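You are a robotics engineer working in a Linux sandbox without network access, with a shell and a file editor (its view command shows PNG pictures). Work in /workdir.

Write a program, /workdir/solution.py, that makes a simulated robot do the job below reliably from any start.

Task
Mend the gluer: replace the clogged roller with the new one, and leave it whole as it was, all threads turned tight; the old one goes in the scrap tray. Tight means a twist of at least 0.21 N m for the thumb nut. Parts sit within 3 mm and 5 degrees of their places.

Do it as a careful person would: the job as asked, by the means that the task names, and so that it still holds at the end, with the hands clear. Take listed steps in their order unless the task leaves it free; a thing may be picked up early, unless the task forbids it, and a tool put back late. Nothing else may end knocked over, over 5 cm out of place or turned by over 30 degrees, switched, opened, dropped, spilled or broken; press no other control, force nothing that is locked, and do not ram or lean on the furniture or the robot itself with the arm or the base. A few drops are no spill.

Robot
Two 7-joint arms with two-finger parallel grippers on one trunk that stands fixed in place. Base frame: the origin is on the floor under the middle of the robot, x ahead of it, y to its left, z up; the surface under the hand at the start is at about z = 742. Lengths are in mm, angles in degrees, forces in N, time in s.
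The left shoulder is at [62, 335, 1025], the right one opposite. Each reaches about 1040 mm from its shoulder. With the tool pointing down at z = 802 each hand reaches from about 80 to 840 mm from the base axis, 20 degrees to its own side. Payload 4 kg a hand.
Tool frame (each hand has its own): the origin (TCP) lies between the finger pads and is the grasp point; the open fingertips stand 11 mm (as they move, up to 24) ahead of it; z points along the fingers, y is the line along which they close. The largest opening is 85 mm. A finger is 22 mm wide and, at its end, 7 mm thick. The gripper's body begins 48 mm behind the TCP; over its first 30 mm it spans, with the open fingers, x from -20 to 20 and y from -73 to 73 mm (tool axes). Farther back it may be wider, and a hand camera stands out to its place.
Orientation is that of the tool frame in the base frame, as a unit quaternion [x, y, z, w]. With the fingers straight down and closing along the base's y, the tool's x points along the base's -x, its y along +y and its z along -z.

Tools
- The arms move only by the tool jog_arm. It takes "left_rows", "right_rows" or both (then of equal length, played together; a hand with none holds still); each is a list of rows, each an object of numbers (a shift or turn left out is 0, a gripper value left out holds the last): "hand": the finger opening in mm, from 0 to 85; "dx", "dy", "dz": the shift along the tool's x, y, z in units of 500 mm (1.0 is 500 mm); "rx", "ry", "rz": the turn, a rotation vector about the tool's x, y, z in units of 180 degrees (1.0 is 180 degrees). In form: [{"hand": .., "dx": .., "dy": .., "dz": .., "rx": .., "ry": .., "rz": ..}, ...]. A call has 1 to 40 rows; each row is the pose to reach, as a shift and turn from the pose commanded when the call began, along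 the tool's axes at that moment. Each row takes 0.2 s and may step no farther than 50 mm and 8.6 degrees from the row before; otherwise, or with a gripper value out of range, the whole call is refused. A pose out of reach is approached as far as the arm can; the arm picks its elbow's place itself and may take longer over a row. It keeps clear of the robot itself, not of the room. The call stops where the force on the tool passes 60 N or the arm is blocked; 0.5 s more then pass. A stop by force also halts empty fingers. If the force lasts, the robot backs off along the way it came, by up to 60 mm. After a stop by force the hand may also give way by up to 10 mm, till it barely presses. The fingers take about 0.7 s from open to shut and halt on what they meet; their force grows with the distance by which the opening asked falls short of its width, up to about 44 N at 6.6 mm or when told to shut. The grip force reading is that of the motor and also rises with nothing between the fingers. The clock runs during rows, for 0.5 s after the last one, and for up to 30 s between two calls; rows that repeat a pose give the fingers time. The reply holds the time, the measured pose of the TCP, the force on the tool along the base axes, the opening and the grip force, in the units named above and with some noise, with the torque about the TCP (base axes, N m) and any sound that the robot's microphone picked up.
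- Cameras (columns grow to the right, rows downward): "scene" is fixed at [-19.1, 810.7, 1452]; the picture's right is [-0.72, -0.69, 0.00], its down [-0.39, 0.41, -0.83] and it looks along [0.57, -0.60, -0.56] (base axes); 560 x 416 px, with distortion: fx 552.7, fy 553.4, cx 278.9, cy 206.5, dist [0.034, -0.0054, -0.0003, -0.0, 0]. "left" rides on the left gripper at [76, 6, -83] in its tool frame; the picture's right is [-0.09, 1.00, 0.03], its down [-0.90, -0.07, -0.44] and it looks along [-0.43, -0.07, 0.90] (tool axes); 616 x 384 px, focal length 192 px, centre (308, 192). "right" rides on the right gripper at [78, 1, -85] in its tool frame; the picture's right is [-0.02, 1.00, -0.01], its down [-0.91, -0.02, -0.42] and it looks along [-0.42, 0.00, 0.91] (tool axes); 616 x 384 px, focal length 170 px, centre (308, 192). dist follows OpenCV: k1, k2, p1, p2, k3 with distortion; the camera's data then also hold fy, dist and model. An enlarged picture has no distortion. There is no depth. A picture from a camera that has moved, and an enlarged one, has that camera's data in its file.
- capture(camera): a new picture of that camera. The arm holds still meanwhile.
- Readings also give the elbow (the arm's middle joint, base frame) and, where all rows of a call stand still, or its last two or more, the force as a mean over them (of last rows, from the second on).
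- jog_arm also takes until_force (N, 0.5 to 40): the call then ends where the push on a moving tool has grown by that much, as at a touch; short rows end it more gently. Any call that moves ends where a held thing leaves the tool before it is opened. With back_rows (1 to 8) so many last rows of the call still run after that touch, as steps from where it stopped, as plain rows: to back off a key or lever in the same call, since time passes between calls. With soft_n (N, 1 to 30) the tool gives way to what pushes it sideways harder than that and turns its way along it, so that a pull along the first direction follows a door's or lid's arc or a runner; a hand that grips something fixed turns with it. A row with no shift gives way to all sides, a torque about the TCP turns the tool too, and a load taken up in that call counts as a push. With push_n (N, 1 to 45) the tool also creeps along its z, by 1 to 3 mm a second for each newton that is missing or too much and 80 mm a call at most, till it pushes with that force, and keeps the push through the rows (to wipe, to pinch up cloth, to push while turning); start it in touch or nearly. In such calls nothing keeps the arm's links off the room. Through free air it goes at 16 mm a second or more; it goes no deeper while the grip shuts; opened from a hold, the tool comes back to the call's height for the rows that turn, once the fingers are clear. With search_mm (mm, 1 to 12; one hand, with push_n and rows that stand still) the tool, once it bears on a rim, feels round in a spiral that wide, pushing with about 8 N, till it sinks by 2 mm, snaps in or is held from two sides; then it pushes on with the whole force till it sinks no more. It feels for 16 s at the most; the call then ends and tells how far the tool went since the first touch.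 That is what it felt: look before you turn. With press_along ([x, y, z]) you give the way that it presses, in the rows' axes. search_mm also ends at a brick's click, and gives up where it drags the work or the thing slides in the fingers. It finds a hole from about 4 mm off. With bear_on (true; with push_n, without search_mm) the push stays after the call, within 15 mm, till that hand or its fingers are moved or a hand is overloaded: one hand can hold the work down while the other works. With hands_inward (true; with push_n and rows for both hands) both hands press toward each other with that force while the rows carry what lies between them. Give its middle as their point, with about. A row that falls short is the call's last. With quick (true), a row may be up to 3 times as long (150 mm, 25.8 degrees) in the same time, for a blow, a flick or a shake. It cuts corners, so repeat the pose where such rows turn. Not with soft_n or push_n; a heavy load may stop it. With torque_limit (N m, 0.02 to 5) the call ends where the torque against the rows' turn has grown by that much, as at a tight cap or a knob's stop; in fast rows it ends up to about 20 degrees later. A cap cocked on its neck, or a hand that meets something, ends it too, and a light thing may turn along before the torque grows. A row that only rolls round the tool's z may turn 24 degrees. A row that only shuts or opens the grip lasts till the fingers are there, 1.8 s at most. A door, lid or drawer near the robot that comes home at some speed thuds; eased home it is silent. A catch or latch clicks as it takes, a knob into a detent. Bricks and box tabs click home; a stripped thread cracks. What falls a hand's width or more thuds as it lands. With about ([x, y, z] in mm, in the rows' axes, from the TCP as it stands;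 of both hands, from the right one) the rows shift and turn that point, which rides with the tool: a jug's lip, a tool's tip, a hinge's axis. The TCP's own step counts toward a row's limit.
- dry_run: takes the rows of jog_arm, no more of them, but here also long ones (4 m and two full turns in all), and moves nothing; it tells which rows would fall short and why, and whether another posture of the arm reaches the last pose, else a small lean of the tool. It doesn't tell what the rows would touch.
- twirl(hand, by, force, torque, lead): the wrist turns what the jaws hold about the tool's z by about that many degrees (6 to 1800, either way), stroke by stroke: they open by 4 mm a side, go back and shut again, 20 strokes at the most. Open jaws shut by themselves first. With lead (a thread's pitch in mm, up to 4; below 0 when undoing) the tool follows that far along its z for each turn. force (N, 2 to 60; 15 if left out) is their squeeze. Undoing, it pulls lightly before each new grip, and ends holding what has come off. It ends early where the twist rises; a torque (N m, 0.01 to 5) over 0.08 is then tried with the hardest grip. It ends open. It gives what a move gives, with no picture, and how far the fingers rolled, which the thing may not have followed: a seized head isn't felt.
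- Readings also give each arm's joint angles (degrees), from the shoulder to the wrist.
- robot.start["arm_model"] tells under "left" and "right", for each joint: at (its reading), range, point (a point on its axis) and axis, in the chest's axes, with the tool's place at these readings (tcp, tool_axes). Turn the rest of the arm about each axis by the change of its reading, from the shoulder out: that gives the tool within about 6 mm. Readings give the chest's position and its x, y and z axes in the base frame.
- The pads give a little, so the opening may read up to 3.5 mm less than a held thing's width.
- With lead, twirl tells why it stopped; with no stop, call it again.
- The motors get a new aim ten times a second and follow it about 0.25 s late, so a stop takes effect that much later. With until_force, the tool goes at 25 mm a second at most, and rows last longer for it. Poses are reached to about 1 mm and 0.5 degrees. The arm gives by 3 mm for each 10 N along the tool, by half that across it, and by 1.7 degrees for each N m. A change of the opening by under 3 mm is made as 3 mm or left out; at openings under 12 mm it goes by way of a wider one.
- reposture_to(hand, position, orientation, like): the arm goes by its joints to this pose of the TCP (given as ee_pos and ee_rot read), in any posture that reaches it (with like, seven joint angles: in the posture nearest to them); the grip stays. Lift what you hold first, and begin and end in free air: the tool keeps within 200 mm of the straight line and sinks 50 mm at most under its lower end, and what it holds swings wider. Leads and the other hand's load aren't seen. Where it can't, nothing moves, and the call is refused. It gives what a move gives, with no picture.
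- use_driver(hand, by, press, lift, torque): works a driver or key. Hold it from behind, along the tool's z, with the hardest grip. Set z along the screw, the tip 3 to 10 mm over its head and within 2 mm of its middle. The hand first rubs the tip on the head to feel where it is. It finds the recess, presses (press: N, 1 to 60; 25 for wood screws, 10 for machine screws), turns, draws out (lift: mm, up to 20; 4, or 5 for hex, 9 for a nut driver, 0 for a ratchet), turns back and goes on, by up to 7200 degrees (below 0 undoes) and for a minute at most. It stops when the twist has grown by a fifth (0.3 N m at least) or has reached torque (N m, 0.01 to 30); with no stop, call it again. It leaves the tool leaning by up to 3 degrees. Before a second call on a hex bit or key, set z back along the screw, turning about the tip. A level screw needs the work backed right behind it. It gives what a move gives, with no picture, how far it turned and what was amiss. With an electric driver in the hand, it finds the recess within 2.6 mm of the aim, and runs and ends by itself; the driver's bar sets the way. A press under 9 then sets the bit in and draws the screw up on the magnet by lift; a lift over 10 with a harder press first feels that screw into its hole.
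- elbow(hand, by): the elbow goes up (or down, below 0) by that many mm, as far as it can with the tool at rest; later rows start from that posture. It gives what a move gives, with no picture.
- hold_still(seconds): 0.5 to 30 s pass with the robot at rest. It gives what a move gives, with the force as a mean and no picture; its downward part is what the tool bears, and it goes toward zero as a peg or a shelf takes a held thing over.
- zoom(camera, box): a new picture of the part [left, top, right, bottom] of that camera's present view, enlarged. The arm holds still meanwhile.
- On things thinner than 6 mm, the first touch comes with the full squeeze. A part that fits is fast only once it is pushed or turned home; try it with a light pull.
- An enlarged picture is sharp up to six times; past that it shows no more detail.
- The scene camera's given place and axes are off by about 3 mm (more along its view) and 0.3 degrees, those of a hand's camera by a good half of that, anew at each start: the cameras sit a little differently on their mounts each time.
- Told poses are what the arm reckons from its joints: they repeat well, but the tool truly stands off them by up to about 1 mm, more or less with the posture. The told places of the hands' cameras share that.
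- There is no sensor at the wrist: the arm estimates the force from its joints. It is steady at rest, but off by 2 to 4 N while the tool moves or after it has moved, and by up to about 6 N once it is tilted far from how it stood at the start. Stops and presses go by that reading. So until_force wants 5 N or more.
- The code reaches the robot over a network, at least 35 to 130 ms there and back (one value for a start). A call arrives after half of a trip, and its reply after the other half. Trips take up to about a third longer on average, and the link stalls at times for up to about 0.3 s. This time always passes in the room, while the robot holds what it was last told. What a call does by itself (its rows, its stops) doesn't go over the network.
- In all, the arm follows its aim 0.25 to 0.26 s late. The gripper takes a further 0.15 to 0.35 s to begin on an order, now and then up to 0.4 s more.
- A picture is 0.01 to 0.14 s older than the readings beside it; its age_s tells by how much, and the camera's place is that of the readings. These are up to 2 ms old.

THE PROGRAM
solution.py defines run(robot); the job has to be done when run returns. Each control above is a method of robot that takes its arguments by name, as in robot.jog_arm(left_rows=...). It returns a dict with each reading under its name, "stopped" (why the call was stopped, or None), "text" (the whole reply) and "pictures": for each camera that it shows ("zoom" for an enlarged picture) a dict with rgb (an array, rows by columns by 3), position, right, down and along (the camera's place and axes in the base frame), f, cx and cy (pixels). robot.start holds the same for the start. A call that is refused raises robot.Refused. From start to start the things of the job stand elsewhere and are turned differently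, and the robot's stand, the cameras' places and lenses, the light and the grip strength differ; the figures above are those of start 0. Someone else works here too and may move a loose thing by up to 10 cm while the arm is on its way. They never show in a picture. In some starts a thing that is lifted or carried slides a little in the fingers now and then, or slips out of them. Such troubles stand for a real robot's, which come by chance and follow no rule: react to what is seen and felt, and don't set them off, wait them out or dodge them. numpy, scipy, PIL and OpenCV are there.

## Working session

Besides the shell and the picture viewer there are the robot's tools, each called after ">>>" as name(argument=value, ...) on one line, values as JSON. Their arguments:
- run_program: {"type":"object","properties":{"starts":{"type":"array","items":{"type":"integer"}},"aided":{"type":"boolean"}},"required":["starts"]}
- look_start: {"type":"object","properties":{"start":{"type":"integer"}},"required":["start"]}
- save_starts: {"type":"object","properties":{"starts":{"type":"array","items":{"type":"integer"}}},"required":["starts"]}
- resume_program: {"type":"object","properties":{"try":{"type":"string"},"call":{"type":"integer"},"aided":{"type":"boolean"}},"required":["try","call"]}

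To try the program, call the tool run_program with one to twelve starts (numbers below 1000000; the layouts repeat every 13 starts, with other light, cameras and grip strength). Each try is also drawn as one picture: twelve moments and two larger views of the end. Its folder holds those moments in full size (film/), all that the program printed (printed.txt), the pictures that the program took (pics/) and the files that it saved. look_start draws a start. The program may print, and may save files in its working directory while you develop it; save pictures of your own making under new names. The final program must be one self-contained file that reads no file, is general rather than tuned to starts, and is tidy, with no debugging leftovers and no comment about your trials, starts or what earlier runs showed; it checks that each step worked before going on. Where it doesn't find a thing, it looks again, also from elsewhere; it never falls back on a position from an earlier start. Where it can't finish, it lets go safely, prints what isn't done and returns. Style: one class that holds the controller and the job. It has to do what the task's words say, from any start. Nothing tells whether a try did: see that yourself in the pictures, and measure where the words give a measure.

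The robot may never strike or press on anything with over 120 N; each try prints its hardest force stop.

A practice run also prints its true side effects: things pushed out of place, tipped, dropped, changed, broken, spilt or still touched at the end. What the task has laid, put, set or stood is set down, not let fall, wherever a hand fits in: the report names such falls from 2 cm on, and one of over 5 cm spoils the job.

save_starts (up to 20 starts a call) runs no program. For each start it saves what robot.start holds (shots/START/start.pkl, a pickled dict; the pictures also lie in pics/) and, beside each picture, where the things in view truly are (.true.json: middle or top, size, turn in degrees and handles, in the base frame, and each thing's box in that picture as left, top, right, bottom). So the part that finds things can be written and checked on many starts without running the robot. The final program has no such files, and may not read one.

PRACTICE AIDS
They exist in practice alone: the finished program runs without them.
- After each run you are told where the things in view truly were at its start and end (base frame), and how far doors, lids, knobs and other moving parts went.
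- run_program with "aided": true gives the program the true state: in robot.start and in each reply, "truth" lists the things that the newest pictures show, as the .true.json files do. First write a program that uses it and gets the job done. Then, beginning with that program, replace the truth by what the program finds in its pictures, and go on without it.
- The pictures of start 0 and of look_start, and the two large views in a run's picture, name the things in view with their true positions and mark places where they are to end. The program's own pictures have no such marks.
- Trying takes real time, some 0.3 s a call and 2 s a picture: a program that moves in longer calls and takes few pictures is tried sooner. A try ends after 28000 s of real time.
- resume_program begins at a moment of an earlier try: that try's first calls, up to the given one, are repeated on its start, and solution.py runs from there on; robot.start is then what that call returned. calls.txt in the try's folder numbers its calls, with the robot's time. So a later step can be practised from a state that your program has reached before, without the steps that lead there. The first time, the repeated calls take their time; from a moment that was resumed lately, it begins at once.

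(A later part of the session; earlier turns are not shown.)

```bash
cd /workdir && cat src/60_arm.py src/70_look.py
```

```text
# -------------------------------------------------------------------------------------------------------- the job

BENCH_LEVEL = 742.0
HOVER = 50.0
GENTLE, BRISK = 13.0, 45.0
SWEEP = 119.0
TIGHT = 0.21
TWIST_LIMIT = 1.5 * TIGHT
SEEN, SURE = 0.45, 0.52
MAP_PITCH = 5.0
DETOUR = 300
STACK = ["left spacer", "right spacer", "pressure roller", "bridge", "left nut", "right nut"]


class GluerMender:
    """The controller and the job.

    One arm works at a time. A step that goes wrong raises RuntimeError, a search that finds nothing LookupError.
    """

    def __init__(self, robot):
        self.robot = robot
        self.state = dict(robot.start)
        self.arms = [self.describe_arm("left", 1), self.describe_arm("right", -1)]
        self.held = None
        self.gluer = Record(shape=None, pose=shift(550, 0, BENCH_LEVEL), scale=1.05, lost=True)
        self.tray = Record(shape=tray_shape(), pose=None, lost=True)
        self.parts = {}
        self.overviews, self.map, self.surveyed = [], None, False
        self.retries, self.random = 0, np.random.default_rng(0)

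    # ------------------------------------------------------------------------------------------------ the arms

    def describe_arm(self, side, sign):
        model, picture, tool = self.state["arm_model"][side], self.state["pictures"][side], self.told_pose(side)
        shoulder, elbow, wrist = np.array(model["point"], float)[[1, 3, 5]]
        return Record(side=side, sign=sign, tool=tool, camera=inverse(tool) @ camera_of(picture), mount=np.eye(4),
                      lens=moved(make_view(picture), inverse(tool)), calibrated=False, at_rest=False, steady=True,
                      shoulder=self.state["chest position"] + shoulder @ np.array(self.state["chest axes"]),
                      upper=length(elbow - shoulder), fore=length(wrist - elbow), hand=length(model["tcp"] - wrist))

    def call(self, control, **arguments):
        try:
            self.state.update(getattr(self.robot, control)(**arguments))
        except self.robot.Refused as refusal:
            raise RuntimeError(f"{control} was refused: {refusal}") from refusal
        return self.state["stopped"]

    def reading(self, name):
        return np.array(self.state[f"{self.arm.side}_{name}"], float)

    def told_pose(self, side):
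        rotation = Rotation.from_quat(self.state[f"{side}_ee_rot"])
        return shift(*self.state[f"{side}_ee_pos"]) @ turn(*rotation.as_rotvec(degrees=True))

    def tool(self):
        return self.arm.tool

    @staticmethod
    def span(arm, tool):
        """From the shoulder to the wrist."""
        return tool[:3, 3] - arm.hand * tool[:3, 2] - arm.shoulder

    def roll(self, arm, tool):
        return wrap(heading(tool[:3, 0]) - heading(self.span(arm, tool)))

    def strain(self, arm, tool):
        """How awkward a tool pose is for an arm; infinite where it is beyond the arm."""
        span, lean = self.span(arm, tool), arc(-tool[2, 2])
        reach = length(span)
        spare = arm.upper + arm.fore - reach
        if spare < 8 or reach < 290 or lean > 62:
            return np.inf
        dip = arc((arm.fore ** 2 + reach ** 2 - arm.upper ** 2) / (2 * arm.fore * reach))
        bend = arc(apply(turn(*dip * unit(np.cross(span, DOWN[:3, 2]))), span / reach) @ tool[:3, 2])
        roll = abs(self.roll(arm, tool))
        if bend > 112 or roll + lean / 2 > 160:
            return np.inf
        return lean + 0.5 * max(0, 45 - spare) + 0.03 * roll + 0.4 * max(0, roll - 115)

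    def within_reach(self, tool):
        """The pose, moved as far toward the shoulder as the arm needs, or away from it to keep the elbow forward."""
        arm, span = self.arm, self.span(self.arm, tool)
        near = 0.2 * arm.upper + np.sqrt(max(0, arm.fore ** 2 - (0.98 * arm.upper - span[2]) ** 2))
        far = np.sqrt((arm.upper + arm.fore - max(7, 0.15 * span[2] - 27)) ** 2 - span[2] ** 2)
        return shift(*unit(span[:2]) * np.clip(length(span[:2]), near, far) - span[:2]) @ tool

    def jog(self, steps, opening=None, **options):
        """Plays rows of shift and rotation vector in the tool's axes. Returns why it stopped, if it did."""
        rows = [dict(zip(("dx", "dy", "dz", "rx", "ry", "rz"), (step / np.repeat([500, 180], 3)).tolist()),
                     **({} if opening is None else {"hand": float(opening)})) for step in steps]
        stopped = self.call("jog_arm", **{f"{self.arm.side}_rows": rows}, **options)
        self.arm.tool, self.arm.at_rest, self.arm.steady = self.told_pose(self.arm.side), False, not np.any(steps)
        if self.held:
            part = self.held
            part.pose = self.tool() @ part.in_hand
            if self.reading("grip_width") < 0.75 * part.thickness - 2:
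                self.held, part.lost, part.seated = None, True, False
                raise RuntimeError(f"the {part.name} slipped out of the fingers")
        return stopped

    def follow(self, path, **options):
        """Moves the tool along poses, of which the first is the present one."""
        for first in range(0, len(path) - 1, 20):
            steps = [inverse(path[first]) @ pose for pose in path[first + 1:first + 21]]
            stopped = self.jog([np.r_[step[:3, 3], rotation_of(step)] for step in steps], **options)
            if stopped:
                return stopped
        return None

    def glide(self, goal, stride=GENTLE, **options):
        """Moves the tool in a straight line, by a stride a row, rolling it the way round that the wrist allows."""
        start, wrist = self.tool(), -self.arm.sign * self.reading("joint angles")[6]
        ends = []
        for pose, roll in ((start, wrist + wrap(self.roll(self.arm, start) - wrist)),
                           (goal, self.roll(self.arm, goal))):
            lean, yaw = lean_and_yaw(pose)
            unwound = heading(self.span(self.arm, pose)) + roll
            ends.append(np.r_[pose[:3, 3], unwound + wrap(yaw - unwound), lean])
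        way = ends[1] - ends[0]
        count = 1 + int(max(length(way[:3]) / stride, (abs(way[3]) + length(way[4:])) / 8.4))
        return self.follow([tool_pose(at[:3], at[3], at[4:]) for at in np.linspace(*ends, count + 1)], **options)

    def is_at(self, goal, within):
        miss = inverse(goal) @ self.tool()
        return max(length(miss[:3, 3]), length(rotation_of(miss))) < within

    def move(self, goal, **options):
        """Moves the tool through free air, to within a few mm."""
        for _ in range(3):
            if self.is_at(goal, 4):
                return
            stopped = self.glide(goal, **options)
            if stopped:
                raise RuntimeError(f"the {self.arm.side} arm was {stopped}")
        if not self.is_at(goal, 8):
            raise RuntimeError(f"the {self.arm.side} arm falls short")

    def settle(self, goal, within=0.35):
        """Brings the tool right onto a nearby pose. The arm passes over tiny steps, so each try takes a run-up."""
        self.pause()
        for _ in range(3):
            if not self.is_at(goal, within):
                self.follow([self.tool(), raised(goal, 2.5) @ turn(z=1.5), *[goal] * 4])

    def pause(self):
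        """Waits for the arm to stand quite still."""
        if not self.arm.steady:
            self.jog([np.zeros(6)])

    def set_opening(self, opening):
        self.jog([np.zeros(6)], opening)

    def unwind(self):
        """If the arm has bent over backward or wound itself up, takes it back to its plain posture, high in the air."""
        arm, joints = self.arm, self.reading("joint angles")
        if joints[1] < -5 or np.abs(joints[[0, 2, 4]]).max() > 160:
            high = self.within_reach(raised(self.tool(), (self.gluer.pose - self.tool())[2, 3] + 370))
            self.glide(high)
            plain = [-arm.sign * heading(self.span(arm, high)), 30, 0, 70, 0, 80, -arm.sign * self.roll(arm, high)]
            with suppress(RuntimeError):
                self.call("reposture_to", hand=arm.side, position=high[:3, 3].tolist(), like=plain,
                          orientation=Rotation.from_matrix(high[:3, :3]).as_quat().tolist())
            self.jog([np.zeros(6)])

    def travel(self, goal, **options):
        """Goes up, across and down, with the hand and its load just clear of what lies on the way."""
        self.unwind()
        start, level = self.tool(), self.gluer.pose[2, 3] + (160 if self.gluer.lost else 50)
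        way, lean = np.linspace(start[:2, 3], goal[:2, 3], 20), arc(-max(start[2, 2], goal[2, 2]))
        for shape, pose in self.bodies(self.held):
            corners = apply(pose, shape.corners)
            near = np.linalg.norm(corners[:, None, :2] - way, axis=2).min(1) < 150 + 2 * lean
            level = corners[near, 2].max(initial=level)
        load = hand_points(0, tuple(self.arm.lens.eye))
        if self.held:
            load = np.vstack([load, apply(self.held.in_hand, self.held.shape.corners)])
        level += 18 - min((load @ pose[2, :3]).min() for pose in (start, goal))
        for pose, stride in ((start, GENTLE), (goal, BRISK)):
            self.move(self.within_reach(raised(pose, max(0, level - pose[2, 3]))), stride=stride, **options)
        self.move(goal, **options, **({} if self.held and lean < 30 else {"until_force": 20}))

    def rest(self, arm):
        """Takes an arm out to its side, clear of the work and of the other arm."""
        if not arm.at_rest:
            self.arm = arm
            self.travel(tool_pose(arm.shoulder + (380, arm.sign * 290, 70), arm.sign * 60))
            arm.at_rest = True

    def use(self, arm):
        for other in self.arms:
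            if other is not arm:
                self.rest(other)
        self.arm = arm
        if not (arm.calibrated or self.gluer.lost):
            self.calibrate_camera()

    def use_nearest(self, point):
        self.use(min(self.arms, key=lambda arm: length(point[:2] - arm.shoulder[:2])))

    # -------------------------------------------------------------------------------------------------- seeing

    def bodies(self, without=None):
        """Shape and pose of everything whose place is known."""
        return [(thing.shape, thing.pose) for thing in (self.gluer, self.tray, *self.parts.values())
                if thing is not without and not thing.lost]

    def look(self, points=None, margin=0.0):
        """A view from the working hand: all it sees, or these points and a margin round them, enlarged."""
        side, lens = self.arm.side, self.arm.lens
        self.pause()
        if points is None:
            self.call("capture", camera=side)
        else:
            pixels, depth = project(lens, apply(inverse(self.tool()), points))
            border = (margin * lens.f / depth)[:, None]
            low, high = np.clip([(pixels - border).min(0), (pixels + border).max(0)], 0, lens.size)
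            half = lens.size * max(1 / 6, ((high - low) / lens.size).max()) / 2
            middle = np.clip((low + high) / 2, half, lens.size - half)
            self.call("zoom", camera=side, box=np.r_[middle - half, middle + half].round().astype(int).tolist())
        picture = self.state["pictures"][side if points is None else "zoom"]
        self.arm.tool = camera_of(picture) @ inverse(self.arm.camera)
        if self.held:
            self.held.pose = self.tool() @ self.held.in_hand
        return remounted(make_view(picture, self.tool(), self.reading("grip_width")), self.arm.mount)

    def chart(self, view):
        """Reads a wide view's colours; the map of bare bench takes over what lies under its camera."""
        grid = self.map.grid
        read_colours(view, grid, self.bodies())
        pixels, _ = project(view, grid)
        steep = np.linalg.norm(grid[..., :2] - view.eye[:2], axis=2) < view.eye[2] - grid[..., 2]
        seen, wood = sample(view.unknown, pixels) == 1, sample(view.wood, pixels) > 0.5
        self.map.bare = (self.map.bare | wood) & ~ndimage.binary_opening(seen & steep & ~wood, np.ones((3, 3)))

    def paint(self, layer, points, value):
        """Fills a layer of the map under the hull of these points."""
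        fill_hull(layer, apply(inverse(self.map.frame), points)[:, 1::-1], value)

    def circle_gluer(self):
        """Takes the working hand round the gluer and yields an enlarged view of it from each side."""
        pose, scale = self.gluer.pose, self.gluer.scale
        corners = apply(pose, scale * np.vstack([solid.corners for solid in frame_solids()]))
        middle = apply(pose, (0, 25, 0))
        first = 1 if self.roll(self.arm, self.tool()) > 0 else -1
        for roll, aside, height in ((100, 90, 250), (100, -90, 205), (-80, 90, 250), (-80, -90, 205)):
            yaw = heading(middle - self.arm.shoulder) + first * roll
            station = tool_pose(middle + (0, 0, height), yaw) @ shift(30, aside)
            self.travel(self.within_reach(station), opening=85)
            yield self.look(corners, 12)

    def find_gluer(self):
        """Finds the gluer's pose and size, and with them its parts."""
        fitted = [(part.shape, part.seat) for name, part in make_parts(1.0).items() if name != "new roller"]
        solids = frame_solids() + [solid for shape, seat in fitted for solid in placed(shape.solids, seat)]
        whole, usual, middle = make_shape(solids, 4.0), make_shape(solids, 4.0, 1.05), self.gluer.pose[:3, 3]
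        pictures, bench = self.robot.start["pictures"], grid_around(middle, 260, 6.0)
        self.overviews = [make_view(pictures[arm.side], arm.tool, 85) for arm in self.arms]
        for sideways in (0, 300, -300, 0):
            views = [read_colours(view, bench) for view in (make_view(pictures["scene"]), *self.overviews)]
            guess = search(usual, [turn()], views, middle, 600, 8.0, 1)[0]
            self.gluer.pose, close_ups = guess, []
            self.use_nearest(apply(guess, (-120, 0, 0)))
            for view in self.circle_gluer():
                close_ups.append(view)
                self.overviews.append(self.look())
            pose, scale, _, support = max((calibrate(whole, [], guess, size, self.overviews[-4:], 16) for size in
                                           (0.96, 1.05, 1.14)), key=lambda result: result[3])
            pose, scale, mount, support = calibrate(make_shape(frame_solids(), 2.5), fitted, pose, scale, close_ups, 5,
                                                    self.arm.mount)
            if support > SURE:
                break
            self.overviews += [self.look() for _ in self.fly_over(middle + (0, sideways, 0))]
        else:
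            raise LookupError("the gluer is not to be seen")
        error = self.feel_height(apply(pose, (0, 0, BRIDGE_TOP * scale)), heading(pose[:3, 0]))
        pose, self.arm.mount, self.arm.calibrated = raised(pose, error), raised(mount, -error), True
        self.gluer = Record(shape=make_shape(frame_solids(), 2.0, scale), pose=pose, scale=scale, lost=False)
        self.parts = make_parts(scale)
        for name in ["clogged roller", *STACK]:
            part = self.parts[name]
            part.pose, part.lost, part.seated, part.done = pose @ part.seat, False, True, name in STACK

    def survey(self):
        """Maps the bare bench round the gluer, and finds the scrap tray, the new roller and its wooden cradle."""
        pose, roller = self.gluer.pose, self.parts["new roller"]
        edge = bench_edge(self.overviews, pose, self.bodies())
        frame = pose @ shift(-560, edge) @ stretch(MAP_PITCH, MAP_PITCH, 1)
        cells = np.indices((int(1120 / MAP_PITCH), int((150 - edge) / MAP_PITCH), 1))[..., 0].transpose(1, 2, 0)
        self.map = Record(frame=frame, grid=apply(frame, cells), bare=np.zeros(cells.shape[:2], bool),
                          allowed=np.ones(cells.shape[:2], np.uint8))
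        for view in self.overviews:
            self.chart(view)
        self.tray.pose, _ = red_oblong(self.overviews, pose[:3, 3], 600)
        self.find_tray()
        front, cradle = apply(pose, (0, -250, 0)), cradle_shape(self.gluer.scale)
        roller.pose = search(roller.shape, [turn()], self.overviews, front, 500, 6.0, 1, self.bodies())[0]
        self.find(roller)
        board = search(cradle, [turn()], self.overviews, apply(pose, (-300, 0, 0)), 150, 5.0, 1, self.bodies())[0]
        self.paint(self.map.allowed, apply(board, cradle.corners), 0)
        self.surveyed = True

    def feel_height(self, point, yaw):
        """Touches a flat top with the shut fingers. Returns how much higher it is than the camera made it."""
        touch = min((tool_pose(point + (0, 0, fingertip(0)), yaw + flip) for flip in (0, 180)),
                    key=lambda tool: abs(self.roll(self.arm, tool)))
        self.travel(raised(touch, 25), opening=0)
        error = self.touch_down(touch, 12)
        self.move(raised(touch, 25))
        if abs(error) > 12:
            raise RuntimeError("the gluer is not to be felt where it was seen")
        return error

    def calibrate_camera(self):
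        """Finds how the working hand's camera sits, by the gluer."""
        back = inverse(self.gluer.pose)
        others = [(shape, back @ pose) for shape, pose in self.bodies(self.gluer)]
        _, _, mount, support = calibrate(self.gluer.shape, others, self.gluer.pose, 1.0, list(self.circle_gluer()), 6,
                                         self.arm.mount, known=True)
        if support < SEEN:
            raise RuntimeError(f"the {self.arm.side} camera does not make out the gluer")
        self.arm.mount, self.arm.calibrated = mount, True

    def fit_part(self, part, guess, views, reach, flat):
        """Refines a part's pose; a flat one keeps its height and tilt, and a round one its spin."""
        turning = np.degrees(reach / np.abs(part.shape.corners).max()) / 2
        spread = [reach / 2, reach / 2, *((0.5, 0.3, 0.5) if flat else (reach / 2, turning, turning)), turning]
        pose, support = fit(part.shape, guess, views, spread, reach, self.bodies(part))
        return pose @ turn(*rotation_of(inverse(pose) @ guess) * part.axis), support

    def sight(self, part, reach=4.0):
        """Takes a close look where a part should be. Notes its pose and returns True if it is there."""
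        view = self.look(apply(part.pose, part.shape.corners), reach + 5)
        pose, support = self.fit_part(part, part.pose, [view], reach, part.flat)
        if support > SEEN:
            part.pose = pose
        return support > SEEN

    def fly_over(self, point, roll=0.0):
        """Takes a hand's camera to two stations high over a point, and yields at each."""
        if length(point[:2] - self.arm.shoulder[:2]) > 740:
            self.use_nearest(point)
        above = tool_pose((*point[:2], self.gluer.pose[2, 3] + 325), heading(point - self.arm.shoulder) + roll)
        stations = [self.within_reach(above @ shift(-30, aside)) for aside in (80, -80)]
        for station in sorted(stations, key=lambda pose: length((pose - self.tool())[:3, 3])):
            self.travel(station, opening=85)
            yield

    def look_down_on(self, point, radius, roll):
        return [read_colours(self.look([point], radius), self.map.grid, self.bodies())
                for _ in self.fly_over(point, roll)]

    def foot(self, pose):
        return np.r_[pose[:2, 3], self.gluer.pose[2, 3]]

    def places_to_look(self, thing):
        """Yields points and rolls of the hand: a lost thing's last place from several sides, then the whole bench."""
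        thing.lost = True
        for roll in (0, 70, -70):
            yield self.foot(thing.pose), roll
        around = apply(self.gluer.pose, list(product((-440, -150, 150, 440), (-70, 190), [0])))
        for point in sorted(around, key=lambda point: length(point - thing.pose[:3, 3])):
            yield point, 0

    def find_tray(self):
        for centre, roll in self.places_to_look(self.tray):
            self.tray.pose, size = red_oblong(self.look_down_on(centre, 260, roll), centre, 260)
            if 205 < size[0] < 275 and 100 < size[1] < 155 and length(self.tray.pose[:3, 3] - centre) < 60:
                self.tray.shape, self.tray.lost = tray_shape(size), False
                return
        raise LookupError("the scrap tray is not to be seen")

    def sightings(self, part, point, radius, roll):
        """Looks for a part round a point. Returns the poses that it may have there, the likeliest first."""
        extent, known, seat = np.abs(part.shape.corners).max(), self.bodies(), self.seat_of(part)
        views = self.look_down_on(point, radius + extent, roll)
        pitch, centre = max(extent / 18, radius / 80), self.foot(shift(*point))
        guesses = search(part.shape, part.tilts, views, centre, radius, pitch, 10, known)
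        found = []
        for guess, flat in product([seat, raised(seat, part.thread), *guesses], (True, False)):
            pose, support = self.fit_part(part, guess, views, 2 + 2 * pitch, flat)
            another = any(length((pose - place)[:3, 3]) < 6 for _, place in known)
            framed = all(in_sight(view, pose[None, :3, 3]) for view in views)
            if framed and not another and not (flat and abs(pose[2, 3] - guess[2, 3]) > 1.5):
                merit = support + 0.05 * flat + 0.1 * sum(colour_match(part.shape, pose, view, known) for view in views)
                found.append(Record(pose=pose, support=support, flat=flat, merit=merit))
        return sorted(found, key=lambda sighting: -sighting.merit)

    def find(self, part):
        """Searches for a part from above, and makes sure of the likeliest places by a closer look."""
        seat = self.seat_of(part)
        for centre, roll in self.places_to_look(part):
            points = [rough.pose[:3, 3] for rough in self.sightings(part, centre, 180, roll) if rough.support > 0.35]
            for point in points[:1] + [other for other in points if length(other - points[0]) > 25][:1]:
                close = self.sightings(part, point, 25, roll)
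                if close and min(close[0].support, close[0].merit - 0.11) > SURE:
                    part.pose, part.flat, part.lost = close[0].pose, close[0].flat, False
                    height = np.clip((part.pose - seat)[2, 3], 0, part.entry - 5)
                    part.seated = apart(part.shape, part.pose, raised(seat, height)) < 4
                    return
        raise LookupError(f"the {part.name} is not to be seen")

    def check_hold(self):
        """Measures how the held part lies in the fingers and how far it has slid; infinite if it can't be made out.

        Returns the view, which also shows what is below the part.
        """
        part, lens = self.held, moved(self.arm.lens, self.tool())
        lens.screens = [(Record(solids=hand_solids(part.grip.width)), self.tool())]
        view = self.look(np.vstack([outline(part.shape, part.pose, lens)[0], part.pose[:3, 3]]), 22)
        tool = self.tool()
        pose, support = fit(part.shape, part.pose, [view], [0.6, 0.4, 0.3, 0.3, 0.4, 0.5], 2, frame=tool)
        slides = [shift(x, 0, z) for x, z in product((0, -5, 5), (0, 5, 10, 15))]
        swings = [turn_about((0, 0, 15), (0, angle, 0)) @ slide for angle, slide in product((-24, -12, 12, 24), slides)]
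        for moves in (slides, swings):
            slid, better = max((fit(part.shape, tool @ move @ part.in_hand, [view], [2, 0.4, 2, 0.3, 3, 0.5], 4,
                                    frame=tool @ move) for move in moves), key=lambda result: result[1])
            if better > support + 0.04:
                pose, support = slid, better
            if support > SURE:
                break
        part.slide = np.inf
        if support > SEEN:
            part.pose, part.in_hand = pose, inverse(tool) @ pose
            part.slide = length((part.in_hand - inverse(part.grip.pose))[:3, 3])
        return view
```

```bash
cd /workdir && cat src/80_plan.py
```

```text
    # ------------------------------------------------------------------------------------------------ planning

    def clash(self, arm, tool, part, opening):
        """The price of the open hand's coming down near known things, or into room that no view has shown empty."""
        hand = hand_points(opening, tuple(arm.lens.eye))
        points = np.vstack([apply(backed(tool, distance), hand) for distance in (0, 20, 40)])
        price = 100 * max(0, self.gluer.pose[2, 3] - points[:, 2].min())
        for shape, pose in self.bodies(part):
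            local = apply(inverse(pose), points)
            local = local[((local > shape.corners.min(0) - 4) & (local < shape.corners.max(0) + 4)).all(1)]
            local = local[inside(shape.solids, local, 4)] if len(local) else local
            if len(local):
                hits = inside(shape.solids, local).sum()
                price += 250 + 60 * np.sqrt(hits) if hits else 10
            if price > 550:
                return np.inf
        points = points[:len(hand):3]
        local = apply(inverse(self.gluer.pose), points)
        unknown = (local[:, 2] > 60) & (np.abs(local[:, :2]).max(1) > 160)
        for view in self.overviews:
            unknown &= sample(view.wood, project(view, points[None])[0])[0] < 0.5
        return price + 40 * unknown.mean()

    def cheapest(self, part, options):
        """Of rows of price, arm, grip and poses of the part: the one that costs least with strain and clashes.

        As tries fail the prices are blurred, so that other ways get their turn.
        """
        priced = []
        for price, arm, grip, poses in options:
            price += 25 * self.retries * self.random.random()
            for tool in (pose @ grip.pose for pose in reversed(poses) if price < np.inf):
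                price += max(self.strain(arm, tool), self.strain(arm, raised(tool, HOVER)))
            priced.append(Record(price=price, arm=arm, grip=grip, poses=poses))
        best = Record(price=np.inf, grip=None, poses=[None])
        for option in sorted(priced, key=lambda option: option.price):
            if option.price >= best.price:
                break
            option.price += sum(self.clash(option.arm, pose @ option.grip.pose, part, option.grip.opening)
                                for pose in option.poses)
            best = option if option.price < best.price else best
        return best

    @staticmethod
    def best_rest(arm, part, grip):
        """The rank and pose of the best way to lie in which a part that is held so can be set down."""
        points = apply(grip.pose, hand_points(grip.opening, tuple(arm.lens.eye)))
        poses = [min((rest @ twin for twin in part.twins), key=lambda pose: pose[2] @ grip.pose[:, 2])
                 for rest in part.rests]
        fitting = ((rank, pose) for rank, pose in enumerate(poses)
                   if pose[2] @ grip.pose[:, 2] < -0.5 and apply(pose, points)[:, 2].min() > -1)
        return next(fitting, (9, min(poses, key=lambda pose: pose[2] @ grip.pose[:, 2])))

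    def ways_to_take(self, part, grips, goal):
        """Options for these grips: straight to the goal, or by way of the bench, the nearer to upright the better."""
        ends = self.variants(part, goal)
        for grip, arm in product(grips, self.arms):
            if self.strain(arm, part.pose @ grip.pose) < np.inf:
                price = grip.price + 15 * (arm is not self.arm) + 25 * (not arm.calibrated)
                yield price + DETOUR + 120 * min(2, self.best_rest(arm, part, grip)[0]), arm, grip, [part.pose]
                for end, extra in ends:
                    if not grip.makeshift and end[2] @ grip.pose[:, 2] < -0.8:
                        yield price + extra, arm, grip, [part.pose, end]

    def choose_grip(self, part, goal):
        """The arm and grip to take a part by."""
        grips = [make_grip(twin @ grip.pose, grip.width, grip.price) for grip, twin in product(part.grips, part.twins)]
        choice = self.cheapest(part, self.ways_to_take(part, grips, goal))
        if choice.price > DETOUR and not part.seated:
            choice = self.cheapest(part, self.ways_to_take(part, [*grips, *makeshift_grips(part)], goal))
        if choice.grip is None:
            raise LookupError(f"the hands can't get at the {part.name}")
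        return choice.arm, choice.grip

    @staticmethod
    def variants(part, goal):
        """The poses that are as good as the goal; turning a part end for end has a small price."""
        return [] if goal is None else [(goal @ twin, 5 * (twin[0, 0] < 0)) for twin in part.twins]

    def present_grip(self):
        return make_grip(inverse(self.held.in_hand), self.held.grip.width, makeshift=self.held.grip.makeshift)

    def reachable(self, goals):
        """Of pairs of pose and price for the held part, the best that its arm can bring it to; or None."""
        grip = self.present_grip()
        return self.cheapest(self.held, [(price, self.arm, grip, [pose]) for pose, price in goals]).poses[0]

    def clearance(self, lying):
        """Over the map: how far the held part, lying so, and the fingers would be from all that isn't bare bench."""
        free, to_cells = self.map.bare * self.map.allowed, inverse(self.map.frame)
        for shape, pose in self.bodies(self.held):
            self.paint(free, apply(pose, shape.corners), 0)
        for part in self.parts.values():
            if part is not self.held and not part.lost:
                self.paint(free, apply(part.pose, footprint(part, part.grips[0])), 0)
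        room = ndimage.distance_transform_edt(np.pad(free, 1))[1:-1, 1:-1] * MAP_PITCH
        stencil = np.zeros((61, 61), np.uint8)
        fill_hull(stencil, footprint(self.held, self.present_grip()) @ (to_cells @ lying)[1::-1, :3].T + 30, 1)
        return cv2.erode(room, stencil)

    def free_spots(self, near):
        """Poses on the near side of the bench for the held part, priced by want of room and distance from a point.

        Large parts go in front, small ones well back from the bench's edge.
        """
        grid, grip = self.map.grid, self.present_grip()
        _, lying = self.best_rest(self.arm, self.held, grip)
        reach = np.linalg.norm(grid[..., :2] - self.arm.shoulder[:2], axis=2)
        behind = apply(inverse(self.gluer.pose), grid)[..., 1]
        remoteness = 0.1 * np.linalg.norm(grid[..., :2] - near[:2], axis=2) + np.maximum(0, abs(reach - 480) - 190)
        row = -125 if self.held.shape.corners.max() > 50 else 0
        remoteness += np.where(behind > 30, np.inf, 0.25 * np.abs(behind - row))
        spots = []
        for yaw in heading(self.gluer.pose[:3, 0]) - heading((lying @ grip.pose)[:3, 0]) + np.arange(0, 360, 45):
            clearance = self.clearance(turn(z=yaw) @ lying)
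            turning = length(rotation_of(turn(z=yaw) @ lying @ inverse(self.held.pose)))
            price = np.where(clearance > 12, remoteness + np.maximum(0, 36 - clearance) + 0.04 * turning, np.inf)
            best = np.argwhere((price == ndimage.minimum_filter(price, 5)) & (price < np.inf))
            best = np.vstack([best, 8 * np.argwhere(price[::8, ::8] < np.inf)])
            spots += [(shift(*grid[i, j]) @ turn(z=yaw) @ lying, price[i, j]) for i, j in best]
        return spots

    def is_free(self, spot):
        cell = apply(inverse(self.map.frame), spot[:3, 3])[:2].round().astype(int)
        return self.clearance(spot)[tuple(cell)] > 0
```

```bash
cd /workdir && cat src/90_job.py
```

```text
    # ------------------------------------------------------------------------------------------------ handling

    def take(self, part, goal):
        """Picks a part up, out of its seat or off the bench, in a way that suits its goal."""
        for _ in range(3):
            if part.lost or (self.retries % 3 == 2 and not part.seated):
                self.find(part)
            arm, part.grip = self.choose_grip(part, goal)
            self.use(arm)
            self.travel(backed(part.pose @ part.grip.pose, HOVER), opening=min(85, part.grip.width + 30))
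            if self.sight(part) or part.seated:
                break
            part.lost = True
        else:
            raise RuntimeError(f"the {part.name} is not where it was seen")
        grasp = part.pose @ part.grip.pose
        self.move(backed(grasp, HOVER))
        self.set_opening(part.grip.opening)
        self.settle(backed(grasp, HOVER - 10), 0.5)
        part.done = False
        self.move(grasp, stride=5, until_force=9)
        self.clamp(part)
        if part.thread and part.seated:
            self.unscrew(part)
        start = self.tool()
        if self.glide(raised(start, part.entry + 6 if part.seated else 20), stride=5, until_force=30):
            self.glide(start, stride=5, until_force=9)
            self.release(HOVER)
            raise RuntimeError(f"the {part.name} is caught")
        part.seated = False

    def clamp(self, part):
        self.set_opening(0)
        width, grip = float(self.reading("grip_width")), part.grip
        part.lost = width < 4 or abs(width - grip.width) > (20 if grip.makeshift else 4)
        if part.lost:
            self.set_opening(grip.opening)
            raise RuntimeError(f"the fingers did not close on the {part.name}")
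        self.held, part.in_hand, part.thickness = part, inverse(grip.pose), width

    def release(self, rise=0.0):
        part, self.held = self.held, None
        self.set_opening(max(part.grip.opening, part.thickness + 8))
        if rise:
            self.move(backed(self.tool(), rise))

    def carrying(self, pose, height=0.0):
        """The tool pose that has the held part so high over a pose."""
        return raised(pose @ inverse(self.held.in_hand), height)

    def touch_down(self, end, doubt=3.0):
        """Lowers the tool toward a pose till it is borne, twice at the same height. Returns how far above it that is."""
        if self.tool()[2, 3] > end[2, 3] + doubt + 3:
            self.glide(raised(end, doubt), stride=4, until_force=7)
        for _ in range(4):
            before = self.tool()[2, 3]
            if not self.glide(raised(end, -doubt - 6), stride=1.2, until_force=6):
                return -np.inf
            if before - self.tool()[2, 3] < 0.6:
                break
        return self.tool()[2, 3] - end[2, 3]

    def lower(self, goal):
        return self.touch_down(self.carrying(goal))

    def set_down(self, spot):
        """Lowers the held part onto a level place and lets go, unless it isn't borne at the right height."""
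        part = self.held
        above = self.lower(spot)
        if 4 < abs(above) < 25:
            self.check_hold()
            above = (part.pose - spot)[2, 3] if part.slide < np.inf and not part.grip.makeshift else 0
        if abs(above) > 4:
            return False
        part.pose, part.flat = raised(part.pose, (spot - part.pose)[2, 3]), True
        self.release(HOVER)
        return True

    def park(self, near):
        """Sets the held part down on bare bench, not far from a point."""
        part = self.held
        for _ in range(6):
            spot = self.reachable(self.free_spots(near))
            if spot is None:
                break
            self.travel(self.carrying(spot, HOVER + 15))
            self.check_hold()
            self.chart(self.look())
            if self.is_free(spot):
                self.move(self.carrying(spot, 25))
                if self.set_down(spot):
                    if part.grip.makeshift or part.slide == np.inf:
                        self.find(part)
                    return
                self.paint(self.map.allowed, spot[:3, 3] + ring(2, 0, circle(60, 12)), 0)
        raise RuntimeError(f"there is no room for the {part.name}")

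    def seat_of(self, part):
        return self.gluer.pose @ part.seat

    def scrap_place(self, part):
        return raised(self.tray.pose @ part.rests[0], TRAY_FLOOR)

    def scrap(self, goal):
        """Lays the held roller in the scrap tray."""
        part = self.held
        self.travel(self.carrying(goal, HOVER + 10))
        self.check_hold()
        self.move(self.carrying(goal, HOVER))
        if not self.set_down(goal):
            self.tray.lost = True
            raise RuntimeError(f"the {part.name} does not reach the tray's floor")
        part.lost = not self.sight(part, 10)
        self.find_tray()
        if part.lost:
            self.find(part)
        if not self.in_tray(part):
            raise RuntimeError(f"the {part.name} does not lie in the tray")

    def in_tray(self, part):
        corners = np.abs(apply(inverse(self.tray.pose) @ part.pose, part.shape.corners))
        return (corners < [*self.tray.shape.corners.max(0)[:2], 2 * ROLLER_RADIUS * self.gluer.scale + 10]).all()

    def insert(self, goal):
        """Lowers the held part into its seat, lined up by sight and, where it catches, by feel."""
        part = self.held
        seat = inverse(self.gluer.pose) @ goal
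        self.travel(self.carrying(goal, part.entry + 22))
        for offset in [(0, 0), (0, 0), *0.9 * circle(1, 2), *1.8 * circle(1, 2), *1.2 * circle(1, 6)[[1, 2, 4, 5]]]:
            view = self.check_hold()
            if part.slide > 7:
                raise RuntimeError(f"the {part.name} has slid in the fingers")
            goal = self.gluer_in(view, goal) @ seat
            aim = shift(*self.tool()[:2, :2] @ offset) @ goal
            self.move(self.carrying(aim, part.entry + 10), until_force=15)
            self.settle(self.carrying(aim, part.entry + 2))
            if abs(self.lower(raised(aim, part.thread))) < 2.5:
                break
            self.move(self.carrying(goal, part.entry + 12), stride=5, until_force=30)
        else:
            raise RuntimeError(f"the {part.name} does not go into its seat")
        part.seated = part.flat = True
        if part.thread:
            self.screw_down(part, goal)
        self.release(HOVER)
        part.pose = goal
        self.confirm_seat(part, seat)

    def gluer_in(self, view, place):
        """The gluer's pose as this view has it near a place, which cancels what the arm and camera are off by."""
        pose, support = fit(self.gluer.shape, self.gluer.pose, [view], [1, 1, 0.5, 0.1, 0.1, 0.2], 3,
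                            self.bodies(self.gluer), level_frame(place))
        return pose if support > SEEN else self.gluer.pose

    def confirm_seat(self, part, seat):
        if not self.sight(part):
            raise RuntimeError(f"the {part.name} is not to be seen in its seat")
        miss = inverse(self.gluer.pose @ seat) @ part.pose
        if length(miss[:3, 3]) > 2.5:
            raise RuntimeError(f"the {part.name} sits {length(miss[:3, 3]):.1f} mm off its place")

    # ------------------------------------------------------------------------------------------------- threads

    def twist(self, angle, lead=0.0, stride=23.9, **options):
        """Rolls the tool clockwise, as seen from above, and advances it by the lead for each turn."""
        shares = np.linspace(0, angle, 2 + int(abs(angle) / stride))[1:]
        return self.jog([np.array([0, 0, lead * share / 360, 0, 0, share]) for share in shares], **options)

    def regrip(self, nut, place, roll):
        """Lets go of a nut that sits on its stud, and grips it anew with the wrist at that roll."""
        self.release()
        self.twist(self.roll(self.arm, self.tool()) - roll)
        nut.grip = nut.grips[0]
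        centred = shift(*place[:3, 3]) @ turn(z=heading(self.tool()[:3, 0])) @ nut.grip.pose
        if not self.is_at(centred, 1.3):
            self.settle(centred, 0.8)
        self.clamp(nut)

    def comes_off(self):
        """Pulls lightly at the held nut; one that is on its thread does not give at all."""
        before = self.tool()[2, 3]
        self.jog([np.array([0, 0, -4, 0, 0, 0])] * 2)
        if self.tool()[2, 3] - before > 0.7:
            return True
        self.jog([np.array([0, 0, 4, 0, 0, 0])])
        return False

    def unscrew(self, nut):
        scale, place = self.gluer.scale, nut.pose
        end = self.seat_of(nut)[2, 3] + nut.thread
        for _ in range(16):
            angle = SWEEP - self.roll(self.arm, self.tool())
            self.twist(-angle, PITCH * scale)
            place = raised(place, min(PITCH * scale * angle / 360, end - place[2, 3]))
            if place[2, 3] > end - 3 and self.comes_off():
                return
            self.regrip(nut, place, -SWEEP)
        raise RuntimeError(f"the {nut.name} does not come off")

    def screw_down(self, nut, seat):
        """Starts the held nut on its thread, runs it down and tightens it."""
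        pitch, start = PITCH * self.gluer.scale, self.tool()
        angles = np.arange(0, self.roll(self.arm, start) + SWEEP, 8.0)
        self.follow([start] + [raised(turn_about(seat[:3, 3], (0, 0, -angle)) @ start, -1.5 - pitch * angle / 360)
                               for angle in angles])
        height = nut.thread - pitch * angles.max(initial=0) / 360
        for stroke in range(20):
            self.regrip(nut, raised(seat, max(height, 0)), SWEEP)
            if stroke == 1 and self.comes_off():
                nut.seated = False
                raise RuntimeError(f"the {nut.name} has not caught its thread")
            stopped = self.twist(2 * SWEEP, pitch, torque_limit=TWIST_LIMIT)
            height -= pitch * (SWEEP - self.roll(self.arm, self.tool())) / 360
            if stopped or height < 0:
                self.regrip(nut, raised(seat, max(height, 0)), 60)
                if self.tighten():
                    return
        raise RuntimeError(f"the {nut.name} does not get tight")

    def tighten(self):
        """Turns the held nut on in short goes. It is tight once three more of them end on the twist than run out."""
        count = 0
        while 0 <= count < 3 and self.roll(self.arm, self.tool()) > -SWEEP:
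            count += 1 if self.twist(24, stride=4, torque_limit=TWIST_LIMIT) else -1
        return count == 3

    # ------------------------------------------------------------------------------------------------- the job

    def bring(self, part, place=None, put=None):
        """Takes a part and puts it at the pose that place gives for it, or else aside. Starts over after a mishap."""
        for attempt in range(10):
            self.retries = max(0, attempt - 1)
            try:
                self.free_hand()
                if self.tray.lost:
                    self.find_tray()
                goal = place(part) if place else None
                self.take(part, goal)
                end = None if part.grip.makeshift else self.reachable(self.variants(part, goal))
                if end is not None:
                    put(end)
                    part.done = True
                    return
                self.park((part.pose if goal is None else goal)[:3, 3])
                if goal is None:
                    return
            except RuntimeError as mishap:
                print(f"Once more: {mishap}.")
        raise RuntimeError(f"the {part.name} could not be brought to its place")

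    def free_hand(self):
        """After a mishap: sets down what the hand still holds."""
        if self.held and self.held.seated:
            self.release(HOVER)
        elif self.held:
            self.park(self.held.pose[:3, 3])

    def strip(self):
        """Takes the gluer apart, scraps the clogged roller and fetches what has fallen on the way."""
        for name in reversed(["new roller", *STACK]):
            if self.parts[name].seated:
                self.bring(self.parts[name])
        if not self.parts["clogged roller"].done:
            self.bring(self.parts["clogged roller"], self.scrap_place, self.scrap)
        for part in (self.parts[name] for name in STACK):
            if part.lost or np.abs((inverse(self.gluer.pose) @ part.pose)[:2, 3]).max() < 80 * self.gluer.scale:
                self.bring(part)

    def rebuild(self):
        for name in ["new roller", *STACK]:
            self.bring(self.parts[name], self.seat_of, self.insert)

    def withdraw(self):
        """Sets down what is still held, right below the hand if need be, and takes both hands clear."""
        with suppress(RuntimeError):
            self.free_hand()
        with suppress(RuntimeError):
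            if self.held:
                self.glide(raised(self.tool(), (self.gluer.pose - self.tool())[2, 3]), stride=5, until_force=6)
                self.release(HOVER)
        for arm in sorted(self.arms, key=lambda arm: arm is not self.arm):
            with suppress(RuntimeError):
                self.rest(arm)

    def mend(self):
        """Does the job. If a part can't be found or fitted, the gluer is opened again, as it may have fallen in."""
        for _ in range(4):
            try:
                if self.gluer.lost:
                    self.find_gluer()
                if not self.surveyed:
                    self.survey()
                self.strip()
                self.rebuild()
                print("The gluer is mended.")
                break
            except (RuntimeError, LookupError) as failure:
                print(f"Set back: {failure}.")
        else:
            undone = [name for name, part in self.parts.items() if not part.done] or ["clogged roller", "new roller"]
            print(f"Not finished. Still to be put in place: the {', the '.join(undone)}.")
        self.withdraw()


def run(robot):
    GluerMender(robot).mend()
```

```bash
cd /workdir && ls runs | tail -22; cat dev/debug.py; cat dev/drops.py; cat dev/t10.py dev/t12.py; cat dev/l.sh dev/r.sh
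```

```text
022_start37
022_start38
023_start40
023_start41
023_start42
023_start43
023_start44
023_start45
023_start46
023_start47
023_start48
023_start49
023_start50
023_start51
024_start1000
024_start1001
024_start19
024_start21
024_start22
024_start23
024_start24
024_start39


# ======================= dev hooks =======================
import warnings as _w; _w.simplefilter("ignore")
import time as _time, pickle as _pickle, sys as _sys, traceback as _tb
np.set_printoptions(precision=2, suppress=True, linewidth=220)
_M = GluerMender; _log = open('log.txt', 'w'); _me = [None]; _n = [0]; _calls = [0]
def _say(*a):
    print(f"[{_calls[0]} {_me[0].state['clock']:.0f}]", *a, file=_log, flush=True)
def _p(T): return f"{T[:3,3].round(1)}{Rotation.from_matrix(T[:3,:3]).as_euler('ZYX',degrees=True).round(1)}"
def _draw(v, bodies, name, others=()):
    im = v.rgb[:, :, ::-1].copy()
    for (sh, p), c in zip(bodies, [(255, 0, 255), (0, 255, 255)][-len(bodies):]):
        for u in project(v, outline(sh, p, v, others)[0])[0]:
            cv2.circle(im, tuple(int(x) for x in np.round(u * 16)), 10, c, -1, cv2.LINE_AA, 4)
    cv2.putText(im, name, (4, 376), 0, 0.5, (0, 255, 255), 1)
    return im
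def _slim(v): return {k: x for k, x in vars(v).items() if k in ('rgb', 'axes', 'f', 'eye', 'centre', 'size', 'tool')}
def _keep(who, thing, view, pose, result, note=''):
    m = _me[0]; _n[0] += 1; name = getattr(thing, 'name', 'gluer')
    f = m.tool() if who == 'hold' else level_frame(pose)
    d = np.r_[f[:3, :3].T @ (result - pose)[:3, 3], f[:3, :3].T @ rotation_of(result @ inverse(pose))]
    _say(f'  f{_n[0]} {who} {name} {note} d', d.round(1))
    cv2.imwrite(f'f{_n[0]:03d}.jpg', _draw(view, [(thing.shape, result)], f'{who} {name} {note}', m.bodies(thing)))
    _pickle.dump(dict(view=_slim(view), w=float(m.reading('grip_width')), name=name, pose=pose, result=result, scale=m.gluer.scale, who=who, poses=_poses()), open(f'f{_n[0]:03d}.pkl', 'wb'))
def _poses():
    m = _me[0]
    return {getattr(t, 'name', 'gluer' if t is m.gluer else 'tray'): t.pose for t in [m.gluer, m.tray, *m.parts.values()] if not t.lost}
_fit = fit; _fits = []
def fit(shape, pose, views, *a, **k):
    r = _fit(shape, pose, views, *a, **k); _fits.append((views, pose, r)); return r
_sight = _M.sight
def _s(self, part, *a):
    _fits.clear(); r = _sight(self, part, *a); v, p, q = _fits[0]; _keep('sight', part, v[0], p, q[0], '%.2f' % q[1]); return r
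_M.sight = _s
_gi = _M.gluer_in
def _s(self, *a):
    _fits.clear(); r = _gi(self, *a); v, p, q = _fits[0]; _keep('seat', self.gluer, v[0], p, q[0], '%.2f' % q[1]); return r
_M.gluer_in = _s
_hold = _M.check_hold
def _s(self):
    _fits.clear(); v = _hold(self); _keep('hold', self.held, v, _fits[0][1], self.held.pose, '%.2f/%.2f slide %.1f' % (_fits[0][2][1], max(f[2][1] for f in _fits), self.held.slide)); return v
_M.check_hold = _s
_sg = _M.sightings
def _s(self, part, point, radius, roll):
    _fits.clear(); t0 = _time.process_time(); r = _sg(self, part, point, radius, roll); views = _fits[0][0]; _n[0] += 1
    _say(f'  s{_n[0]} sightings {part.name} r{radius} {_time.process_time()-t0:.1f}s', *[f'{apply(inverse(self.gluer.pose), s.pose[:3,3]).round().astype(int)}{"F" if s.flat else ""} {s.support:.2f}/{s.merit:.2f}' for s in r[:4]])
    cv2.imwrite(f's{_n[0]:03d}.jpg', np.hstack([_draw(v, [(part.shape, s.pose) for s in r[:1]], f'{part.name} {r[0].support if r else 0:.2f}', self.bodies()) for v in views]))
    _pickle.dump(dict(views=[_slim(v) for v in views], name=part.name, point=point, radius=radius, scale=self.gluer.scale, poses=_poses(), truth=self.state.get('truth'), grid=self.map.grid), open(f's{_n[0]:03d}.pkl', 'wb'))
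    return r
_M.sightings = _s
_cal = calibrate
def calibrate(shape, others, pose, scale, views, reach, mount=None, **k):
    r = _cal(shape, others, pose, scale, views, reach, mount, **k)
    _say('  calibrate', _p(r[0]), 'scale %.4f sup %.2f' % (r[1], r[3]), '' if mount is None else f'mount {apply(r[2], _me[0].arm.lens.eye) - _me[0].arm.lens.eye} {rotation_of(r[2])}')
    if mount is not None:
        S = r[0] @ stretch(*[r[1]] * 3)
        cv2.imwrite(f'cal_{_me[0].arm.side}.jpg', np.hstack([_draw(remounted(v, r[2]), [(shape, S)], '', [(o, S @ s) for o, s in others]) for v in views]))
        _pickle.dump(([_slim(v) for v in views], pose, scale), open(f'cal_{_me[0].arm.side}.pkl', 'wb'))
    return r
def _wrap(name, before=None, after=None):
    f = getattr(_M, name)
    def g(self, *a, **k):
        if before: _say(name, before(self, *a, **k))
        try: r = f(self, *a, **k)
        except RuntimeError as e:
            if not hasattr(e, 'said'): e.said = 1; _say('!!', name, e)
            raise
        if after: _say(' ', name, '->', after(self, r, *a, **k))
        return r
    setattr(_M, name, g)
_call = _M.call; _raw = open('raw.txt', 'w')
def _c(self, control, **k):
    r = _call(self, control, **k); _calls[0] += 1
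    fr = _sys._getframe(1); names = []
    while fr and len(names) < 6:
        if fr.f_code.co_name not in ('g', 'jog', 'follow'): names.append(fr.f_code.co_name)
        fr = fr.f_back
    rows = k.get(self.arm.side + '_rows')
    print(_calls[0], '%.1f' % self.state['clock'], self.arm.side[0], control, '<'.join(names[:3]), len(rows) if rows else '', _p(self.told_pose(self.arm.side) @ DOWN), 'F', self.reading('force'), 'M', self.reading('moment'), 'w', self.reading('grip_width'), self.reading('grasp_force'), 'j', self.reading('joint angles').round().astype(int), r or '', self.state.pop('sound', '') or '', file=_raw, flush=True)
    return r
_M.call = _c
def _snap(self):
    d = {k: v for k, v in vars(self).items() if k not in ('robot', 'state')}
    _pickle.dump(d, open(f'snap{_calls[0]}.pkl', 'wb')) if False else None
_wrap('bring', before=lambda s, p, *a: '=== ' + p.name)
_wrap('find', before=lambda s, p, *a: p.name, after=lambda s, r, p, *a: f'{_p(p.pose)} flat {p.flat} seated {p.seated}')
_wrap('choose_grip', after=lambda s, r, p, g: f'{r[0].side} {_p(p.pose @ r[1].pose @ DOWN)} w {r[1].width:.0f} price {r[1].price:.0f} roll {s.roll(r[0], p.pose @ r[1].pose):.0f} strain {s.strain(r[0], p.pose @ r[1].pose):.0f} clash {s.clash(r[0], p.pose @ r[1].pose, p, r[1].opening):.0f}')
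_wrap('lower', after=lambda s, r, g, *a, **k: f'{r:.2f} miss {(s.held.pose - g)[:2, 3]} F {s.reading("force")} at {_p(inverse(s.gluer.pose) @ g)}')
_wrap('find_tray', after=lambda s, r: f'{_p(s.tray.pose)} {s.tray.shape.corners.max(0)*2}')
_wrap('feel_height', after=lambda s, r, *a: round(r, 2))
_wrap('comes_off', after=lambda s, r: r)
_wrap('tighten', after=lambda s, r, *a: r)
for _k in ('take', 'park', 'insert', 'scrap', 'survey'): _wrap(_k)
_ch = _M.chart
def _chart(self, view):
    _ch(self, view); cv2.imwrite('bare.png', (self.map.bare * (128 + 127 * self.map.allowed)).T[::-1])
_M.chart = _chart
def run(robot):
    t0 = _time.time(); m = _me[0] = _M(robot)
    try: m.mend()
    except Exception as e: print(e if 'gone' in str(e) else _tb.format_exc()[-900:])
    print('calls', _calls[0], 'clock', m.state['clock'], 'real', round(_time.time() - t0), 'cpu', round(_time.process_time()))
def _dump(self, name):
    d = {k: v for k, v in vars(self).items() if k not in ('robot', 'state', 'overviews')}
    d['overviews'] = [_slim(v) for v in self.overviews]
    _pickle.dump(d, open(name, 'wb'))
    return ''
_wrap('survey', after=lambda s, r: _dump(s, 'survey.pkl'))
def _restore(robot, folder):
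    """Rebuilds the controller at a resumed moment from the dumps of an earlier try."""
    m = _me[0] = object.__new__(_M)
    vars(m).update(_pickle.load(open(folder, 'rb')))
    m.robot, m.state = robot, dict(robot.start)
    for i, d in enumerate(m.overviews):
        v = Record(**d); v.smooth = cv2.GaussianBlur(v.rgb.astype(np.float32), (0, 0), 1.0); v.screens = [(Record(solids=hand_solids(85)), v.tool)]
        m.overviews[i] = read_colours(v, m.map.grid, m.bodies())
    fresh = make_parts(m.gluer.scale)
    for n, p in m.parts.items():
        vars(p).update({k: x for k, x in vars(fresh[n]).items() if k not in ('pose', 'lost', 'flat', 'seated', 'done')})
    for a in m.arms: a.tool = m.told_pose(a.side)
    return m
_mv = _M.move; _rng = [None]; _drops = [0]; _missed = {}
def _move(self, goal, **k):
    if _rng[0] is None: _rng[0] = np.random.default_rng(int(abs(self.robot.start['pictures']['left']['position'][0]) * 1000) + SEED)
    rng, part = _rng[0], self.held
    if part and not part.seated and _sys._getframe(1).f_code.co_name == 'travel' and length((goal - self.tool())[:3, 3]) > 25 and _drops[0] < 8 and _fresh[0] and rng.random() < (0.25 if 'nut' in part.name or 'spacer' in part.name else 0.15):
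        _drops[0] += 1; _fresh[0] = False
        at = shift(*(goal - self.tool())[:3, 3] * rng.uniform(0, 1)) @ self.tool()
        _mv(self, at @ turn(y=rng.uniform(-6, 6)))
        self.held, part.lost = None, True
        self.set_opening(part.grip.width + 6); self.call('hold_still', seconds=1.0)
        _say('DROP', part.name, apply(inverse(self.gluer.pose), part.pose[:3, 3]).round())
        raise RuntimeError('drop')
    _mv(self, goal, **k)
_M.move = _move
_br = _M.bring; _fresh = [True]
def _bring(self, part, *a):
    if _missed.get(part.name, 0) >= 2:
        if 'nut' in part.name: return
        raise Exception('gone ' + part.name)
    _fresh[0] = not part.lost
    try: _br(self, part, *a)
    except LookupError:
        _missed[part.name] = _missed.get(part.name, 0) + (2 if not any(p.seated for p in self.parts.values()) else 1); raise
_M.bring = _bring
def _truth(self, part):
    t = self.state.get('truth') or []; t = t['things'] if isinstance(t, dict) else t
    return [apply(inverse(self.gluer.pose), x['centre']).round().astype(int) for x in t if 'centre' in x and part.name.replace('left ', '').replace('right ', '') in x['name']]
_wrap('find', after=lambda s, r, p: f'true {_truth(s, p)}')
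_print = print
def print(*a, **k):
    if 'file' in k or not str(a[0]).startswith(('Once', 'Set back')): _print(*a, **k)
SEED = 3
exec(open('/workdir/dev/lib.py').read())
import time,re
def ctl(run):
    m=object.__new__(GluerMender); vars(m).update(pickle.load(open(run+'/survey.pkl','rb')))
    m.overviews=[read_colours(unslim(v),m.map.grid,m.bodies()) for v in m.overviews]
    m.parts=make_parts(m.gluer.scale); m.retries=0; m.map.allowed=getattr(m.map,'allowed',np.ones(m.map.bare.shape,np.uint8))
    return m
def setup(m,d):
    for n,p in m.parts.items(): p.pose=d['poses'].get(n); p.lost=p.pose is None
    m.look_down_on=lambda *a:[read_colours(unslim(v),m.map.grid,m.bodies()) for v in d['views']]
if __name__=='__main__':
  res=[]
  for run in sys.argv[2:]:
    m=ctl(run)
    for f in sorted(glob.glob(run+'/s[0-9]*.pkl')):
        d=pickle.load(open(f,'rb'))
        if d['radius']>30: continue
        setup(m,d); part=m.parts[d['name']]
        r=m.sightings(part,d['point'],25,0)
        if not r or r[0].support<SURE: continue
        s=r[0]; V=m.look_down_on(); col=max(colour_match(part.shape,s.pose,v,m.bodies()) for v in V)
        t=d['truth'] or []; t=t['things'] if isinstance(t,dict) else t
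        mid=apply(s.pose,(part.shape.corners.min(0)+part.shape.corners.max(0))/2)
        err=min([length(mid-x['centre']) for x in t if 'centre' in x and d['name'].replace('left ','').replace('right ','') in x['name']] or [-1])
        res.append((f,d['name'],s,col,err))
  pickle.dump(res,open(sys.argv[1],'wb'))
__name__='x'
exec(open('/workdir/dev/t10.py').read())
for a in sys.argv[1:]:
    r,s,c=a.split(':'); run=f'/workdir/runs/{r}_start{s}'; m=ctl(run)
    l=[l for l in open(run+'/log.txt') if ' sight ' in l and int(l[1:].split()[0])>int(c)][0]
    d=pickle.load(open(f"{run}/f{int(re.search(r' f(\d+) ',l).group(1)):03d}.pkl",'rb')); d['views']=[]
    setup(m,d); p=m.parts[d['name']]; p.pose=d['result']; p.lost=False; t=time.time()
    try:
        arm,g=m.choose_grip(p,m.seat_of(p)); T=p.pose@g.pose
        r=f'{arm.side} lean {arc(-T[2,2]):.0f} w {g.width:.0f} price {g.price:.0f} clash {m.clash(arm,T,p,g.opening):.0f} rank {m.best_rest(arm,p,g)[0]}'
    except LookupError: r='none'
    print(a,p.name,apply(inverse(m.gluer.pose),p.pose[:3,3]).round(),p.pose[2,:3].round(1),r,f'{time.time()-t:.1f}s')
awk -v a=$2 -v b=$3 '{n=substr($1,2)+0} n>=a && n<=b' /workdir/runs/${1%:*}_start${1#*:}/log.txt | grep -v "${4:-sightings}" | sed 's/  */ /g; s/array//g' | cut -c1-150
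grep -E "^($2) " /workdir/runs/${1%:*}_start${1#*:}/raw.txt | sed 's/ M \[[^]]*\]//; s/jog_arm //; s/  */ /g; s/stopped in row/STOP/; s/(.* hand): the//' | cut -c1-${3:-165}
```

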